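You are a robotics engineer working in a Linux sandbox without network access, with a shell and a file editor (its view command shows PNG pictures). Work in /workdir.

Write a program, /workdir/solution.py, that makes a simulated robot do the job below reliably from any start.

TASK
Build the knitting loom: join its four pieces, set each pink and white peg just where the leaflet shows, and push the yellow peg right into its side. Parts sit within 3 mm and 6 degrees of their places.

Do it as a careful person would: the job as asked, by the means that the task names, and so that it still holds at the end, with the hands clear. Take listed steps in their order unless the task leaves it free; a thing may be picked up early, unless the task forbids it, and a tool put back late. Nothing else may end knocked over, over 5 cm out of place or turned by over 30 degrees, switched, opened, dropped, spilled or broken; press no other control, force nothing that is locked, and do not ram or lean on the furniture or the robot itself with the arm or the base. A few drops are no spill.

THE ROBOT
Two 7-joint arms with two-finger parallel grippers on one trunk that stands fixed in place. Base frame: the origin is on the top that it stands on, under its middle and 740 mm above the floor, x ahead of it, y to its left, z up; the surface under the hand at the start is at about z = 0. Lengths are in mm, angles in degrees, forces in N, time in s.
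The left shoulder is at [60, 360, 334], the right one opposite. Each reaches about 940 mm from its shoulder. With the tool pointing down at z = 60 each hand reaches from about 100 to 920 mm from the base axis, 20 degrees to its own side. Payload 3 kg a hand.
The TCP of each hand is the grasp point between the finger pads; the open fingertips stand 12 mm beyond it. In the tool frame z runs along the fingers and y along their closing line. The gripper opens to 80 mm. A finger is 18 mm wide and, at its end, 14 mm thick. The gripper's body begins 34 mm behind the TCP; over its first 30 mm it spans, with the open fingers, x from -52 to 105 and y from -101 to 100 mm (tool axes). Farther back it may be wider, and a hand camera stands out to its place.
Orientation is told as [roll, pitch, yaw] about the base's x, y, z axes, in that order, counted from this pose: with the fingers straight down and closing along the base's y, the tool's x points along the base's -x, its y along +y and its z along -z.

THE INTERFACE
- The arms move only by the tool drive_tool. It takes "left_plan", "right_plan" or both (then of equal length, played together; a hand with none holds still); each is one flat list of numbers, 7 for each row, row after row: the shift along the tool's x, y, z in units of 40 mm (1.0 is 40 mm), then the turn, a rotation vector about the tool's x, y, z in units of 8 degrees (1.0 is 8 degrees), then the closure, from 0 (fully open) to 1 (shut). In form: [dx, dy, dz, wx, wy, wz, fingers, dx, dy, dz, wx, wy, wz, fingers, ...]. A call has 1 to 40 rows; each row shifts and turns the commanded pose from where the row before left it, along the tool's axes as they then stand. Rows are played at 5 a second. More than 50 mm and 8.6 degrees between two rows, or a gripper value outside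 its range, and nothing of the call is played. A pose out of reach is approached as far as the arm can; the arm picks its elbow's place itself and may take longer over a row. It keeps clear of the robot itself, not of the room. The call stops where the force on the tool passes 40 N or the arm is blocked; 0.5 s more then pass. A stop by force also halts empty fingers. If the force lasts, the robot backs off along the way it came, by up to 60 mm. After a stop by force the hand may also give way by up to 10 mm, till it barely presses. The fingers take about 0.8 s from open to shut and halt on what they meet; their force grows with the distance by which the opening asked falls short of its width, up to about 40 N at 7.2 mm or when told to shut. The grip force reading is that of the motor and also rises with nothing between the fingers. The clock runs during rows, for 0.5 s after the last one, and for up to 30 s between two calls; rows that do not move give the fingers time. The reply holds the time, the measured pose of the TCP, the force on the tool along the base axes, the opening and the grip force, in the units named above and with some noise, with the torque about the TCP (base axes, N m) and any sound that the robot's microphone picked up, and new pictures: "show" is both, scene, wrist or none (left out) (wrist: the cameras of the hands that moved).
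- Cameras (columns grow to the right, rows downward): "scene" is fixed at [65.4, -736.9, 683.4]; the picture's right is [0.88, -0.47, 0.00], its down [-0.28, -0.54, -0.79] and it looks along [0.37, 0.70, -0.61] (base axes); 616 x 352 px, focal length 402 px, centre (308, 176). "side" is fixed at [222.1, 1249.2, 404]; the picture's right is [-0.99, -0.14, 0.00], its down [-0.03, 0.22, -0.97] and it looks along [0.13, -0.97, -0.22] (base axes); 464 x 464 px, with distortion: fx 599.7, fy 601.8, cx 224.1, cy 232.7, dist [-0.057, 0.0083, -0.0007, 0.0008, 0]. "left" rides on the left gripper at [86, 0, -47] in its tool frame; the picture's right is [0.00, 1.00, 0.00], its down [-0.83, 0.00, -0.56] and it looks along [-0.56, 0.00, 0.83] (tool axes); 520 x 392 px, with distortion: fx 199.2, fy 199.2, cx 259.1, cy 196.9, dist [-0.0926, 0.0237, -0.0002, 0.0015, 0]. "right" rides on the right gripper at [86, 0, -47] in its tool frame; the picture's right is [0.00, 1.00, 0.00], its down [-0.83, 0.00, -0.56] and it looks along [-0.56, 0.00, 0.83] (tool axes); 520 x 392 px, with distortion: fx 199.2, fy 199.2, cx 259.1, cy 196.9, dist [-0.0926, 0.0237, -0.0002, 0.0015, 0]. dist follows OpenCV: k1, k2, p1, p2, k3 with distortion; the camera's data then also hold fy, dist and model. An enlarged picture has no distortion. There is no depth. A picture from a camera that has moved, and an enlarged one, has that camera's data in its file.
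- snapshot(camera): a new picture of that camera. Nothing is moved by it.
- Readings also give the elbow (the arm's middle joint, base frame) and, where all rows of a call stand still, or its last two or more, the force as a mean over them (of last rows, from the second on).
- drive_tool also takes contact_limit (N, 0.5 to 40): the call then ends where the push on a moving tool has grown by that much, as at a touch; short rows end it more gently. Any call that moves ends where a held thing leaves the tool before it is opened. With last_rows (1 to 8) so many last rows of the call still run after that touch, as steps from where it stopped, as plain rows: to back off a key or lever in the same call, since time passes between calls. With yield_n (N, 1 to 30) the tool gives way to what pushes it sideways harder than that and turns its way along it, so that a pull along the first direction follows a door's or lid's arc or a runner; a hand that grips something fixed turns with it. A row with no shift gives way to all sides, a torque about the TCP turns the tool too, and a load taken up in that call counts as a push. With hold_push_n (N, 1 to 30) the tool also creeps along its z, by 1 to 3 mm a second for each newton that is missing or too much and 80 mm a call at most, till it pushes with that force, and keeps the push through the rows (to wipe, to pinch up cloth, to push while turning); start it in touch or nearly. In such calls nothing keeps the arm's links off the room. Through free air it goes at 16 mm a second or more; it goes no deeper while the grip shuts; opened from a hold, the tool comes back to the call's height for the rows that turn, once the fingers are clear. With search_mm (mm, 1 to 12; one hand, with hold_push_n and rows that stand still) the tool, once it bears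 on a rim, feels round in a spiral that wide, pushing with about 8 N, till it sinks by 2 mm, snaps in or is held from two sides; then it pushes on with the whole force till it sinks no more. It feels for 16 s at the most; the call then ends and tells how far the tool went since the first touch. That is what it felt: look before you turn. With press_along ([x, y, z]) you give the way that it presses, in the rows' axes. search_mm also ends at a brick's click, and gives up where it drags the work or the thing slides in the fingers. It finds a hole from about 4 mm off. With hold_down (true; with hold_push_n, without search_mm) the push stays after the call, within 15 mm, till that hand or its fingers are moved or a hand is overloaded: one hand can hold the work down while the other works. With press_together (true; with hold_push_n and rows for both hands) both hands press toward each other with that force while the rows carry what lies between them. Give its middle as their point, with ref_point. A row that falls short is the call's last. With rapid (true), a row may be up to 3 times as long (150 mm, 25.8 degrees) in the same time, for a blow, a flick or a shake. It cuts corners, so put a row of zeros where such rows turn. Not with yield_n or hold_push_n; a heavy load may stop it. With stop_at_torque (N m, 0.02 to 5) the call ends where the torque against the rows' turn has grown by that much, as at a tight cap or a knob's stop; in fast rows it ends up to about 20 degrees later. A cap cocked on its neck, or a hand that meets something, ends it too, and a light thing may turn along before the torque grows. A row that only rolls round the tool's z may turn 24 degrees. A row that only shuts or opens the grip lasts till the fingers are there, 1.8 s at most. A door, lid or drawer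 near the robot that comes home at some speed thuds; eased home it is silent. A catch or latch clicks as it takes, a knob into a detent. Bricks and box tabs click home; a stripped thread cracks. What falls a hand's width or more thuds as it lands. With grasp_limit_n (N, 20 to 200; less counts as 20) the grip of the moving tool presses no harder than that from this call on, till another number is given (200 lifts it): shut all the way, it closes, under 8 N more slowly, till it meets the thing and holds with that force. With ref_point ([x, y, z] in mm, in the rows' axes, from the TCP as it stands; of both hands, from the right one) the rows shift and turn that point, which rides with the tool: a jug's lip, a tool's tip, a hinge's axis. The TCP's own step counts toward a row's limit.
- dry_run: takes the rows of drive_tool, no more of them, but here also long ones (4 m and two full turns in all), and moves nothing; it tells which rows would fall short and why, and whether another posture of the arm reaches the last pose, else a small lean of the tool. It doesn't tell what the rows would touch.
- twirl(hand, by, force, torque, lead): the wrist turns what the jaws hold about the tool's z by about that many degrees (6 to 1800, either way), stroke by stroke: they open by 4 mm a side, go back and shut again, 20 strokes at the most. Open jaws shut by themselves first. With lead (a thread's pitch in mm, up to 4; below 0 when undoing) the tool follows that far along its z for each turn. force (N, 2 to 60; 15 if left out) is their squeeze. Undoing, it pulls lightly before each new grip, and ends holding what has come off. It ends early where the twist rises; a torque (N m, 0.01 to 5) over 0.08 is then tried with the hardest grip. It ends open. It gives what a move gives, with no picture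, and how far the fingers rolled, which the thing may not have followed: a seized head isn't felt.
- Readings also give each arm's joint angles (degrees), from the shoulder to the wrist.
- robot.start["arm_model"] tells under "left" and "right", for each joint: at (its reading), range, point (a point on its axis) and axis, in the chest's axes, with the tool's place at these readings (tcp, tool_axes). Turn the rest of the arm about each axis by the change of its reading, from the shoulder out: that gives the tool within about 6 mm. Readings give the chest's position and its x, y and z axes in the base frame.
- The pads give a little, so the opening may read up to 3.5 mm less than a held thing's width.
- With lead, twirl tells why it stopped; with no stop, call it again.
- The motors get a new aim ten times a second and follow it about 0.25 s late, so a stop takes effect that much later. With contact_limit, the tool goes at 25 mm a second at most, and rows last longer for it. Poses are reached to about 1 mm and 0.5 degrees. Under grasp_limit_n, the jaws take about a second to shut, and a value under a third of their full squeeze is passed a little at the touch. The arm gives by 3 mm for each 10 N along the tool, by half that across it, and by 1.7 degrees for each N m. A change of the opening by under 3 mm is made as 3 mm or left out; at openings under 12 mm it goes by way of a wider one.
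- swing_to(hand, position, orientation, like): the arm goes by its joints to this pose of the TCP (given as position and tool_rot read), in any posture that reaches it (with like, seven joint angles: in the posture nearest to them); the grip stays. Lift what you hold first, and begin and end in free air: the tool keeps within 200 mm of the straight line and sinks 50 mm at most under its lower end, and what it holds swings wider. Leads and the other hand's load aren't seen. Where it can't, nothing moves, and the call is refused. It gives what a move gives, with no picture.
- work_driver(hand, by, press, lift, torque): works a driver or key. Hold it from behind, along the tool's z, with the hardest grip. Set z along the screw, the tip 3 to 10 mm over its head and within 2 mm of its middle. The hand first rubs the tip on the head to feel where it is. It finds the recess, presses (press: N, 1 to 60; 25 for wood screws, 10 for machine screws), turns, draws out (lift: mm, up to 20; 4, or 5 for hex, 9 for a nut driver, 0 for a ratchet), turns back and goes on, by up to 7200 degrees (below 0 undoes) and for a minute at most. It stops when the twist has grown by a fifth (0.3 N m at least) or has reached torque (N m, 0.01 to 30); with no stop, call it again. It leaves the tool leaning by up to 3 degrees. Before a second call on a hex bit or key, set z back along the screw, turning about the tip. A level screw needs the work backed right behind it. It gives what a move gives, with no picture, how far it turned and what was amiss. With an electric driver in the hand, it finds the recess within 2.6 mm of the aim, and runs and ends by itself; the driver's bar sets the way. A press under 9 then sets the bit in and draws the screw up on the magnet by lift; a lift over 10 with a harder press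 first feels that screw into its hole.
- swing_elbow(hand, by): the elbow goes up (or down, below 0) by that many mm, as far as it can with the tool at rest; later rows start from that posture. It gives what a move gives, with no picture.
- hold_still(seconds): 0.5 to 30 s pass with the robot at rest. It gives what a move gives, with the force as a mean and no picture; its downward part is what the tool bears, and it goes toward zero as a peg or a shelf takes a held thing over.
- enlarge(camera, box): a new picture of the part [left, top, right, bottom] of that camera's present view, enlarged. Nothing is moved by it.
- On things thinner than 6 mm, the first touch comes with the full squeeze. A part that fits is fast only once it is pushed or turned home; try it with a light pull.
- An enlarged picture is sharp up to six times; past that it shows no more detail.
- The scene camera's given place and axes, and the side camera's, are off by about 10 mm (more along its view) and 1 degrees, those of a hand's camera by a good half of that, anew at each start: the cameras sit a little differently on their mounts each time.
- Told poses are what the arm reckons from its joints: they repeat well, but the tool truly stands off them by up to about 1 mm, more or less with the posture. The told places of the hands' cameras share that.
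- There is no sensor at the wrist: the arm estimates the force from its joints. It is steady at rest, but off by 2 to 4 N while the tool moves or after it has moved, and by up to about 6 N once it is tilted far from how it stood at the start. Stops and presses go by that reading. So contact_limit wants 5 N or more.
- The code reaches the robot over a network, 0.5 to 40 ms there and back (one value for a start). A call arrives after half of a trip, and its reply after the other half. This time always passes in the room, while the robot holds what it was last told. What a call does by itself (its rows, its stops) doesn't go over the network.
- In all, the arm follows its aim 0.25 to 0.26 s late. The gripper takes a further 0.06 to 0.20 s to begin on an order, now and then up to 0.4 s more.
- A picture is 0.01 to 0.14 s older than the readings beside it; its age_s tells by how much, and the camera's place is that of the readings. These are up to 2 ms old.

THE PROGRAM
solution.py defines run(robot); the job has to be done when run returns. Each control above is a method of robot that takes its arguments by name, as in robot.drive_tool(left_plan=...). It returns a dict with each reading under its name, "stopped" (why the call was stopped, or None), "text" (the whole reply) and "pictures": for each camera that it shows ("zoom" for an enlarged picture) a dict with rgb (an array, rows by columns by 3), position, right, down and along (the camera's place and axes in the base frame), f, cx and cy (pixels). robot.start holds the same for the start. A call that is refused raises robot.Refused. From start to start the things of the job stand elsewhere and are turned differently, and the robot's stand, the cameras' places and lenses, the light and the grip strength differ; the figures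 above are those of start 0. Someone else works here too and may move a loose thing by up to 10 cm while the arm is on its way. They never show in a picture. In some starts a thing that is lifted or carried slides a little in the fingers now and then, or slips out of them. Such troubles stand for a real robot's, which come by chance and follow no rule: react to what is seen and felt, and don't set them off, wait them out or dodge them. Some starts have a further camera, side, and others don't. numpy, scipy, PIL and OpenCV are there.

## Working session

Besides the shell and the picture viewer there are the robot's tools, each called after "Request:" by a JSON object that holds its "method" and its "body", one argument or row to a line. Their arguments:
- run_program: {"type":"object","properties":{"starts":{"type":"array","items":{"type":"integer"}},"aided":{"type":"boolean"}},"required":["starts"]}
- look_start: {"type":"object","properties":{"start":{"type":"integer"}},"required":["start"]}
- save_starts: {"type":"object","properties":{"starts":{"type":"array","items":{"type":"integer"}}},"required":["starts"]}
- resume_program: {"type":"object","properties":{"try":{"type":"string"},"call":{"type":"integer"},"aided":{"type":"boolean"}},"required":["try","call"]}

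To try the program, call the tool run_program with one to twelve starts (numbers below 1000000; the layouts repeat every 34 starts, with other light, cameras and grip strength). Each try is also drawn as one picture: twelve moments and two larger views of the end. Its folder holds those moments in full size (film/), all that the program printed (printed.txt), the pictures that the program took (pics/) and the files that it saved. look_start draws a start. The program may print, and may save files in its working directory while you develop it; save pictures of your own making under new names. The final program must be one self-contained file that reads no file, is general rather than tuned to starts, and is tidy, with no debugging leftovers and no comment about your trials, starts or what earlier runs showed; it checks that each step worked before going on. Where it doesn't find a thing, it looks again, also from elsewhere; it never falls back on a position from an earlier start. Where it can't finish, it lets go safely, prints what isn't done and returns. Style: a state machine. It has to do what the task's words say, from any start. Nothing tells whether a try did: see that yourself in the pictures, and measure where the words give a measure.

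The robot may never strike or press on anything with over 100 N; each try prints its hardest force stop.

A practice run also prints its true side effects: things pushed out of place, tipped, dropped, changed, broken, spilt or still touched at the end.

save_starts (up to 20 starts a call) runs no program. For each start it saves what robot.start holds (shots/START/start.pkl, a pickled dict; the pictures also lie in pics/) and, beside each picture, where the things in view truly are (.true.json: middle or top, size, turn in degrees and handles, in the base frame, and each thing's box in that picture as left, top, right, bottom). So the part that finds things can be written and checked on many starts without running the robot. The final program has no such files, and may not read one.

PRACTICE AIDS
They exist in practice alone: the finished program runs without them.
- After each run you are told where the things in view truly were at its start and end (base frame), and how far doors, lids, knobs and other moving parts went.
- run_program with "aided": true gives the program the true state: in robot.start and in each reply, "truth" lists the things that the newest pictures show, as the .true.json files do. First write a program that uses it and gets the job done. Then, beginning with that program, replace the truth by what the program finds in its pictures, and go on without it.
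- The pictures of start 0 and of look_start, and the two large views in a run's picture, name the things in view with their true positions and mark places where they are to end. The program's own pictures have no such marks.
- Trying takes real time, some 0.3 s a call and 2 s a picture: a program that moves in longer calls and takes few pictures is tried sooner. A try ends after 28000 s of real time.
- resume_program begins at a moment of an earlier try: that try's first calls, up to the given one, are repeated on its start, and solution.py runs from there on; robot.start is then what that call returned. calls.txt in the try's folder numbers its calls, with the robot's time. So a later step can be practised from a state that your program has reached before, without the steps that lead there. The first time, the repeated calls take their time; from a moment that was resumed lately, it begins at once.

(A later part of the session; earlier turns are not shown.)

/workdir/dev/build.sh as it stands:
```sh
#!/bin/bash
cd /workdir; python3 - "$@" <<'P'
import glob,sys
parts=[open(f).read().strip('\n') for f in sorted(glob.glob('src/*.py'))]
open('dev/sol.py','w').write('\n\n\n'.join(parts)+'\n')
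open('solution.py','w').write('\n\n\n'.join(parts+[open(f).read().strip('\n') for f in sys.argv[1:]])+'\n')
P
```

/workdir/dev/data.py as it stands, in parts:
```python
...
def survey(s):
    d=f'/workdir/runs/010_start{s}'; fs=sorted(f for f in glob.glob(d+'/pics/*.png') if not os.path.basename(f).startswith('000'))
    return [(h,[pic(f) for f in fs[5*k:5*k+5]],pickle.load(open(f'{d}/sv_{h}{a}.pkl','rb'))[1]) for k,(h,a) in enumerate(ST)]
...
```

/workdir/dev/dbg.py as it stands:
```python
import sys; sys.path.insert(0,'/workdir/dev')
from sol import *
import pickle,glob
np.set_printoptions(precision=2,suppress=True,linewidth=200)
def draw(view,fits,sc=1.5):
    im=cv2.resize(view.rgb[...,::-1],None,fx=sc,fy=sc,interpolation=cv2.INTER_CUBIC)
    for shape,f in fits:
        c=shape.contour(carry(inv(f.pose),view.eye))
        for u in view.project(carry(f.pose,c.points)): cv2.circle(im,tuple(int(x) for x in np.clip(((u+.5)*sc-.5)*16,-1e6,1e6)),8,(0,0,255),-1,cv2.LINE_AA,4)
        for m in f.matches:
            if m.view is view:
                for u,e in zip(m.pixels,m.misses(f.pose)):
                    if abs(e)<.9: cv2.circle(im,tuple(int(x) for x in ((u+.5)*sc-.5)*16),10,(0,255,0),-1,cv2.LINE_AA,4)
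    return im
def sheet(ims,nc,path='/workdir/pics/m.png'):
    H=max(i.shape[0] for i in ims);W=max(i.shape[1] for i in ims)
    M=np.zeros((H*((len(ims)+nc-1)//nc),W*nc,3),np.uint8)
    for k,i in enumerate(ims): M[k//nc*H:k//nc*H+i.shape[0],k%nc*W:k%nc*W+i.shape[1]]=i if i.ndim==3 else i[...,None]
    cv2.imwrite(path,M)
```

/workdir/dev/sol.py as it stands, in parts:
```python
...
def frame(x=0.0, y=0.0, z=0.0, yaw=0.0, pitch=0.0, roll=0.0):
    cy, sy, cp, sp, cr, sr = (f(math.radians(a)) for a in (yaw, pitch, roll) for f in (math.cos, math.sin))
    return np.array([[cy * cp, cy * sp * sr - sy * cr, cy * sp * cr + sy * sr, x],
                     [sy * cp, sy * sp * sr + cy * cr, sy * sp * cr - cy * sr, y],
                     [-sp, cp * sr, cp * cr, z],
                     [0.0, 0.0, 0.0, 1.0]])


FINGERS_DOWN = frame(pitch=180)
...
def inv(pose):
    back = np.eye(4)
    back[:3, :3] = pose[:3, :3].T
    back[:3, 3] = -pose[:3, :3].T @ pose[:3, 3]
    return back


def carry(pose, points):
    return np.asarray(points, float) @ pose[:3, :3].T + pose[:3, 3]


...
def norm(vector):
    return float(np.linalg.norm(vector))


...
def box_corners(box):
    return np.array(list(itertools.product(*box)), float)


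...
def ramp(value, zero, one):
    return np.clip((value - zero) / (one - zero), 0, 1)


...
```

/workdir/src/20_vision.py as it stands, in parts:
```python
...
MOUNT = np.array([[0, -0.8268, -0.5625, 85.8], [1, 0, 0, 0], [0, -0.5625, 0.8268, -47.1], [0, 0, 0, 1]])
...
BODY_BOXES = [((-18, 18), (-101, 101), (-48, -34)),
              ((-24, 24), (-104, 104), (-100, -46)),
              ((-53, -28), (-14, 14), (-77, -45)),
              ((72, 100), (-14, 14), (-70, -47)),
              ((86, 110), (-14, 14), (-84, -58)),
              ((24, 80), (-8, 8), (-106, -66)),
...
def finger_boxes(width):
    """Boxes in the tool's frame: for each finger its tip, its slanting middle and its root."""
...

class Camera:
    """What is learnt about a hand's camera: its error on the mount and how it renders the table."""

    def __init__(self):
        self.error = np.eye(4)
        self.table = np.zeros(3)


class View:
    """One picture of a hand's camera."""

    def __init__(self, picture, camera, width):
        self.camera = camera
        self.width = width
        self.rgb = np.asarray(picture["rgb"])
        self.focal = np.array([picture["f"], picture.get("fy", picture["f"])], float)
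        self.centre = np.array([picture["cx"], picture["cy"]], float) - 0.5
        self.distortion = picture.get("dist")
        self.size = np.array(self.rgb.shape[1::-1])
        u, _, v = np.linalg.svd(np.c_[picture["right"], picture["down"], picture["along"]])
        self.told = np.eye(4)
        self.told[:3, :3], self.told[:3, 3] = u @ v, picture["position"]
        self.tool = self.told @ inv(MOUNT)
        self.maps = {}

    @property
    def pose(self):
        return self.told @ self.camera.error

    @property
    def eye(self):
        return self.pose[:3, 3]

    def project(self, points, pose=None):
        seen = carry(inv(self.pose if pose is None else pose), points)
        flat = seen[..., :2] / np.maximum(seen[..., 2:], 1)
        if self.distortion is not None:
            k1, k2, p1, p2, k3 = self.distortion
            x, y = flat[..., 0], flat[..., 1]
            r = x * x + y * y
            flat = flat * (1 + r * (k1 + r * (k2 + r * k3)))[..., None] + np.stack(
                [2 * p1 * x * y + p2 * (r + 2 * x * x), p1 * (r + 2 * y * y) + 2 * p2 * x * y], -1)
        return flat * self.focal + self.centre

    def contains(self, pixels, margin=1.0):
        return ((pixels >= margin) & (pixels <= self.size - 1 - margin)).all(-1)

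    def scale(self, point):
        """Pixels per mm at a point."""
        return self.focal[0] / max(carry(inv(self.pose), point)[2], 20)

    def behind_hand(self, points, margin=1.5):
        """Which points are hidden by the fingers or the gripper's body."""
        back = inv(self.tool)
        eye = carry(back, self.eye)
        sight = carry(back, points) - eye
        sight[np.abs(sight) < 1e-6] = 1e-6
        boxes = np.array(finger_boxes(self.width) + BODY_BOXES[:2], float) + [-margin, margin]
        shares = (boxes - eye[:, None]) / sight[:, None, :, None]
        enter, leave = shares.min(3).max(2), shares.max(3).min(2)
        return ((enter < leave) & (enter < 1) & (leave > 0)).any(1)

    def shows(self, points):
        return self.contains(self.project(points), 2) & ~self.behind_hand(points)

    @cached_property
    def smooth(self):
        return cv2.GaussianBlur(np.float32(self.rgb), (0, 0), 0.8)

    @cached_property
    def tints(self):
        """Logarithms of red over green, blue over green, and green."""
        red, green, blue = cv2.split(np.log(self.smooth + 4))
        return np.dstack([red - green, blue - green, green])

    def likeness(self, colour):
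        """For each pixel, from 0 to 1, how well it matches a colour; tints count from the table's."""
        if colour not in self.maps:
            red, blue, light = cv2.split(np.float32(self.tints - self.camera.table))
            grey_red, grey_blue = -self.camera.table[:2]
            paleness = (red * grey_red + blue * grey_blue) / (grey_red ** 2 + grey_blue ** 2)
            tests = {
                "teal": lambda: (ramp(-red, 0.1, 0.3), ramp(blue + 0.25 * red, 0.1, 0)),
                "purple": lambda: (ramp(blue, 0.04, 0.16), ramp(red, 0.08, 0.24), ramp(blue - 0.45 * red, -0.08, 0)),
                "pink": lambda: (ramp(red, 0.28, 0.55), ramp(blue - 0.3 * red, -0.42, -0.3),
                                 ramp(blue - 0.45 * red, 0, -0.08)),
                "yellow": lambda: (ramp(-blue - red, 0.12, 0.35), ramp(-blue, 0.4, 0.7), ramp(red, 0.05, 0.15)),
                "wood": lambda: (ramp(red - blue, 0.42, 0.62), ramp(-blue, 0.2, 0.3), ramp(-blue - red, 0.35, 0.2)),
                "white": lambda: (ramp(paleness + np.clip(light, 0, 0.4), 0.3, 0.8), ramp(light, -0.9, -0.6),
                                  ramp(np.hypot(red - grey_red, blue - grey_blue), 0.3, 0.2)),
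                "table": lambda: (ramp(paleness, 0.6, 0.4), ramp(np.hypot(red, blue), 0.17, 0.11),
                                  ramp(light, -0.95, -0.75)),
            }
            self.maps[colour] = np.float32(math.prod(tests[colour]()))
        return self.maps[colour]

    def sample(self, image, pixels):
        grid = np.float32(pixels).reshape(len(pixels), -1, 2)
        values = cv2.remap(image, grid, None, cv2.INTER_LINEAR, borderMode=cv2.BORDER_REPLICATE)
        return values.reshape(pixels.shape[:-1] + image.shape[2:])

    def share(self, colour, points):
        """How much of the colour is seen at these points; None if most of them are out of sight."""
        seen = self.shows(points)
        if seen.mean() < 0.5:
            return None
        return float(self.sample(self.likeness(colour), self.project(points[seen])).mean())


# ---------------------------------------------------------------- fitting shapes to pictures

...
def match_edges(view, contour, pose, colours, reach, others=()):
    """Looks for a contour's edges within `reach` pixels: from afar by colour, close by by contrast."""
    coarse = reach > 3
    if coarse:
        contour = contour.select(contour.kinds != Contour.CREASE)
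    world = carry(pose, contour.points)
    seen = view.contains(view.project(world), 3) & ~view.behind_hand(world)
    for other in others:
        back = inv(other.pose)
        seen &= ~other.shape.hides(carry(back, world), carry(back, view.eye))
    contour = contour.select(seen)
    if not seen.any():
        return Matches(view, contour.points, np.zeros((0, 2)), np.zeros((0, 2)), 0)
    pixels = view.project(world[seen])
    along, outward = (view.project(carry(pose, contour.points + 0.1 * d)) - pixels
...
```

```bash
cd /workdir && python3 - <<'E'
s=open('src/20_vision.py').read()
a=s.index('class View:'); b=s.index('# ---------------------------------------------------------------- fitting')
new='''class View:
    """One enlarged, and so undistorted, picture of a hand's camera."""

    def __init__(self, picture, camera, width, robot_balls=()):
        self.camera = camera
        self.width = width
        self.robot_balls = np.reshape(robot_balls, (-1, 4))
        self.rgb = np.asarray(picture["rgb"])
        self.focal = float(picture["f"])
        self.centre = np.array([picture["cx"], picture["cy"]], float) - 0.5
        self.size = np.array(self.rgb.shape[1::-1])
        u, _, v = np.linalg.svd(np.c_[picture["right"], picture["down"], picture["along"]])
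        self.told = np.eye(4)
        self.told[:3, :3], self.told[:3, 3] = u @ v, picture["position"]
        self.tool = self.told @ inv(MOUNT)
        self.maps = {}

    @property
    def pose(self):
        return self.told @ self.camera.error

    @property
    def eye(self):
        return self.pose[:3, 3]

    @property
    def matrix(self):
        lens = np.array([[self.focal, 0, self.centre[0]], [0, self.focal, self.centre[1]], [0, 0, 1]])
        return lens @ inv(self.pose)[:3]

    def project(self, points, pose=None):
        seen = carry(inv(self.pose if pose is None else pose), points)
        return seen[..., :2] / np.maximum(seen[..., 2:], 1) * self.focal + self.centre

    def contains(self, pixels, margin=1.0):
        return ((pixels >= margin) & (pixels <= self.size - 1 - margin)).all(-1)

    def scale(self, point):
        """Pixels per mm at a point."""
        return self.focal / max(carry(inv(self.pose), point)[2], 20)

    def fill(self, mask, points, value):
        """Paints the convex outline of some points into a mask."""
        cv2.fillConvexPoly(mask, cv2.convexHull(np.int32(np.round(self.project(points)))), value)

    @cached_property
    def clear(self):
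        """1 where the picture shows the room, 0 where the robot is in the way."""
        step = 4
        pixels = np.mgrid[:self.size[0]:step, :self.size[1]:step].T + step / 2
        rays = np.dstack([(pixels - self.centre) / self.focal, np.ones(pixels.shape[:2])]) @ self.pose[:3, :3].T
        rays /= np.linalg.norm(rays, axis=2, keepdims=True)
        middles, radii = self.robot_balls[:, :3] - self.eye, self.robot_balls[:, 3]
        blocked = (rays @ middles.T > np.sqrt(np.maximum((middles ** 2).sum(1) - radii ** 2, 1))).any(2)
        mask = cv2.resize(np.uint8(~blocked), tuple(map(int, self.size)), interpolation=cv2.INTER_NEAREST)
        for box in np.array(finger_boxes(self.width) + BODY_BOXES[:2], float) + [-1.2, 1.2]:
            self.fill(mask, carry(self.tool, box_corners(box)), 0)
        return np.float32(mask)

    def shows(self, points):
        pixels = self.project(points)
        return self.contains(pixels, 3) & (self.sample(self.clear, pixels) > 0.5)

    @cached_property
    def smooth(self):
        return cv2.GaussianBlur(np.float32(self.rgb), (0, 0), 0.8)

    @property
    def tints(self):
        """Logarithms of red over green, blue over green, and green."""
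        red, green, blue = cv2.split(np.log(self.smooth + 4))
        return np.dstack([red - green, blue - green, green])

    def likeness(self, colour):
        """For each pixel, from 0 to 1, how well it matches a colour."""
        if colour not in self.maps:
            tints = cv2.split(np.float32(self.tints - self.camera.table))
            self.maps[colour] = np.float32(math.prod(COLOURS[colour](*tints)))
        return self.maps[colour]

    def sample(self, image, pixels):
        if not len(pixels):
            return np.zeros(pixels.shape[:-1] + image.shape[2:], np.float32)
        grid = np.float32(pixels).reshape(len(pixels), -1, 2)
        values = cv2.remap(image, grid, None, cv2.INTER_LINEAR, borderMode=cv2.BORDER_REPLICATE)
        return values.reshape(pixels.shape[:-1] + image.shape[2:])

    def share(self, colour, points):
        """How much of the colour is seen at these points; None if most of them are out of sight."""
        seen = self.shows(points)
        if seen.mean() < 0.5:
            return None
        return float(self.sample(self.likeness(colour), self.project(points[seen])).mean())


'''
col='''# Each colour is a product of tests on a pixel's tints (see View.tints), counted from the table's.
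COLOURS = {
    "teal": lambda r, b, light: (ramp(-r, 0.1, 0.3), ramp(b + 0.25 * r, 0.1, 0)),
    "purple": lambda r, b, light: (ramp(b, 0.04, 0.16), ramp(r, 0.08, 0.24), ramp(b - 0.45 * r, -0.08, 0)),
    "pink": lambda r, b, light: (ramp(r, 0.28, 0.55), ramp(b - 0.3 * r, -0.42, -0.3), ramp(b - 0.45 * r, 0, -0.08)),
    "yellow": lambda r, b, light: (ramp(-b - r, 0.12, 0.35), ramp(-b, 0.4, 0.7), ramp(r, 0.05, 0.15)),
    "wood": lambda r, b, light: (ramp(r - b, 0.42, 0.62), ramp(-b, 0.2, 0.3), ramp(-b - r, 0.35, 0.2)),
    "white": lambda r, b, light: (ramp((r - b) / 0.28 + np.clip(light, 0, 0.3), 0.3, 0.8), ramp(light, -0.9, -0.6),
                                  ramp(np.hypot(r - 0.14, b + 0.14), 0.3, 0.2)),
    "table": lambda r, b, light: (ramp(r - b, 0.16, 0.1), ramp(np.hypot(r, b), 0.17, 0.11), ramp(light, -1.1, -0.9)),
    "black": lambda r, b, light: (ramp(light, -0.5, -0.9),),
}


class Camera:'''
s=s[:a]+new+s[b:]
s=s.replace('\nclass Camera:',col,1)
s=s.replace("seen = view.contains(view.project(world), 3) & ~view.behind_hand(world)","seen = view.shows(world)")
open('src/20_vision.py','w').write(s)
E
cat > src/30_finding.py <<'E'
# ---------------------------------------------------------------- finding things

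class Plan:
    """Pictures laid over one another on level planes.  Maps are indexed [y, x]."""

    def __init__(self, views, area, cell=2.0):
        self.views = views
        self.cell = cell
        self.origin = np.array(area, float)[:, 0]
        self.size = tuple(int(span / cell) for span in np.ptp(area, axis=1))

    def lay(self, view, image, z):
        plane = [[self.cell, 0, self.origin[0]], [0, self.cell, self.origin[1]], [0, 0, z], [0, 0, 1]]
        return cv2.warpPerspective(image, view.matrix @ plane, self.size, flags=cv2.WARP_INVERSE_MAP | cv2.INTER_LINEAR)

    def evidence(self, colour, heights):
        """How much of a colour the pictures show at these heights over each cell."""
        total = sum(self.lay(view, np.dstack([view.likeness(colour) * view.clear, view.clear]), z)
                    for view in self.views for z in heights)
        return total[..., 0] / np.maximum(total[..., 1], 0.6 * len(heights))

    def places(self, rows, columns):
        return self.origin + self.cell * np.c_[columns, rows]
E
sh dev/build.sh; cd dev; cat >> dbg.py <<'E'
def arm_balls(rd,own):
    out=[]
    for h in('left','right'):
        y=360 if h=='left' else -360
        pts=[[60,y,0],[60,y,334],rd[h+'_elbow']]
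        if h!=own:
            R=frame(0,0,0,*rd[h+'_tool_rot'][::-1])@FINGERS_DOWN; p=np.array(rd[h+'_position'])
            pts+=[p-260*R[:3,2],p-60*R[:3,2]]
        pts=np.array(pts,float)
        for a,b in zip(pts,pts[1:]): out+=[[*q,85] for q in np.linspace(a,b,7)]
    return out
def survey_views(s):
    from data import survey
    C={h:Camera() for h in('left','right')}; V=[View(p,C[h],80,arm_balls(rd,h)) for h,ps,rd in survey(s) for p in ps[1:]]
    g=np.c_[np.mgrid[150:450:10,-700:400:10].reshape(2,-1).T,np.zeros(3300)]
    for c in C.values(): c.table=np.median(np.vstack([v.sample(v.tints,v.project(g[v.shows(g)])) for v in V if v.camera is c]),0)
    return V,C
E
cat > t_plan.py <<'E'
from dbg import *
import time
ims=[]
for s in map(int,sys.argv[1:]):
    V,C=survey_views(s); t=time.time()
    P=Plan(V,((-40,800),(-1000,760)))
    tot=sum(P.lay(v,np.dstack([v.smooth*v.clear[...,None],v.clear]),0) for v in V)
    im=np.uint8(tot[...,2::-1]/np.maximum(tot[...,3:],.01))
    ev=np.zeros(im.shape)
    for c,z,bgr in(('teal',[22],(160,160,0)),('purple',[22],(200,0,130)),('wood',[22],(30,90,140)),('pink',[22,30,38,46],(150,90,255)),('white',[22,30,38,46],(255,255,255)),('yellow',[16],(0,255,255))):
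        ev+=P.evidence(c,z)[...,None]*bgr
    print(time.time()-t)
    ims+=[np.rot90(i,1)[:,::-1] for i in(im,np.uint8(np.clip(ev,0,255)))]
sheet(ims,2)
E
python3 t_plan.py 0 10 22
```

```text
4.246219873428345
3.448997974395752
3.8978254795074463
```

View /workdir/pics/m.png

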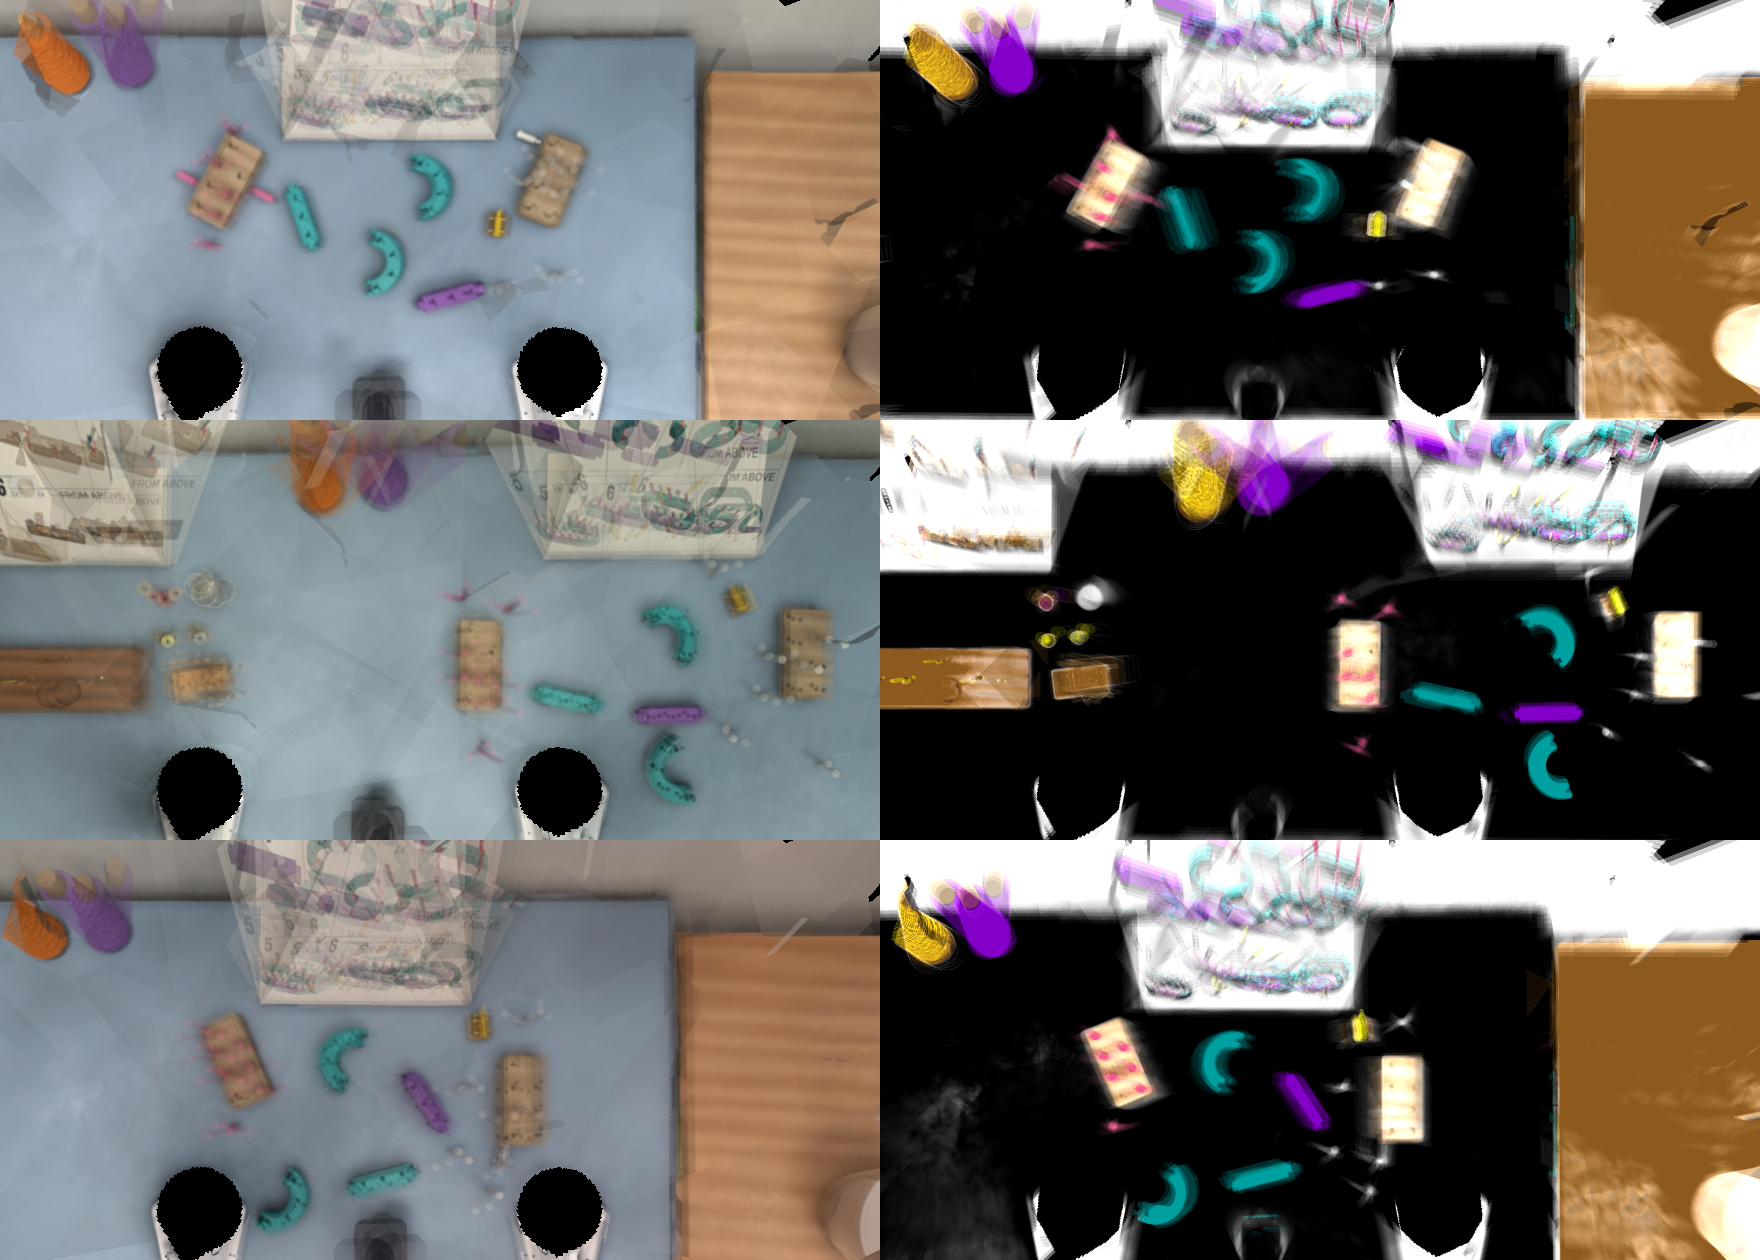

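```bash
cd /workdir/dev && cat > t_col2.py <<'E'
from dbg import *
ims=[]
for s,pt in ((0,[440,-345,20]),(10,[340,-850,20]),(22,[290,-280,20]),(10,[320,-200,20])):
    V,C=survey_views(s); pt=np.array(pt,float)
    VV=[v for v in V if v.contains(v.project(pt),70)][:2]
    for v in VV:
        u,w=np.int32(v.project(pt)); x0,y0=np.clip(u-110,0,300),np.clip(w-100,0,192)
        t=(v.tints-v.camera.table)[y0:y0+200,x0:x0+220]; im=v.rgb[y0:y0+200,x0:x0+220,::-1]
        ims.append(cv2.resize(im,None,fx=2.1,fy=2.1,interpolation=cv2.INTER_CUBIC))
        H=np.histogram2d(-t[...,1].ravel(),t[...,0].ravel(),bins=140,range=[[-.4,1],[-.4,1]])[0]
        h=cv2.resize(np.uint8(np.clip(np.log1p(H)*60,0,255)),(420,420),interpolation=cv2.INTER_NEAREST); h=cv2.cvtColor(h,8)
        for k in range(0,420,60): cv2.line(h,(k,0),(k,420),(0,80,0) if k!=120 else (0,0,160)); cv2.line(h,(0,k),(420,k),(0,80,0) if k!=120 else (0,0,160))
        ims.append(h)
sheet(ims,4)
E
python3 t_col2.py
```

```text
(no output)
```

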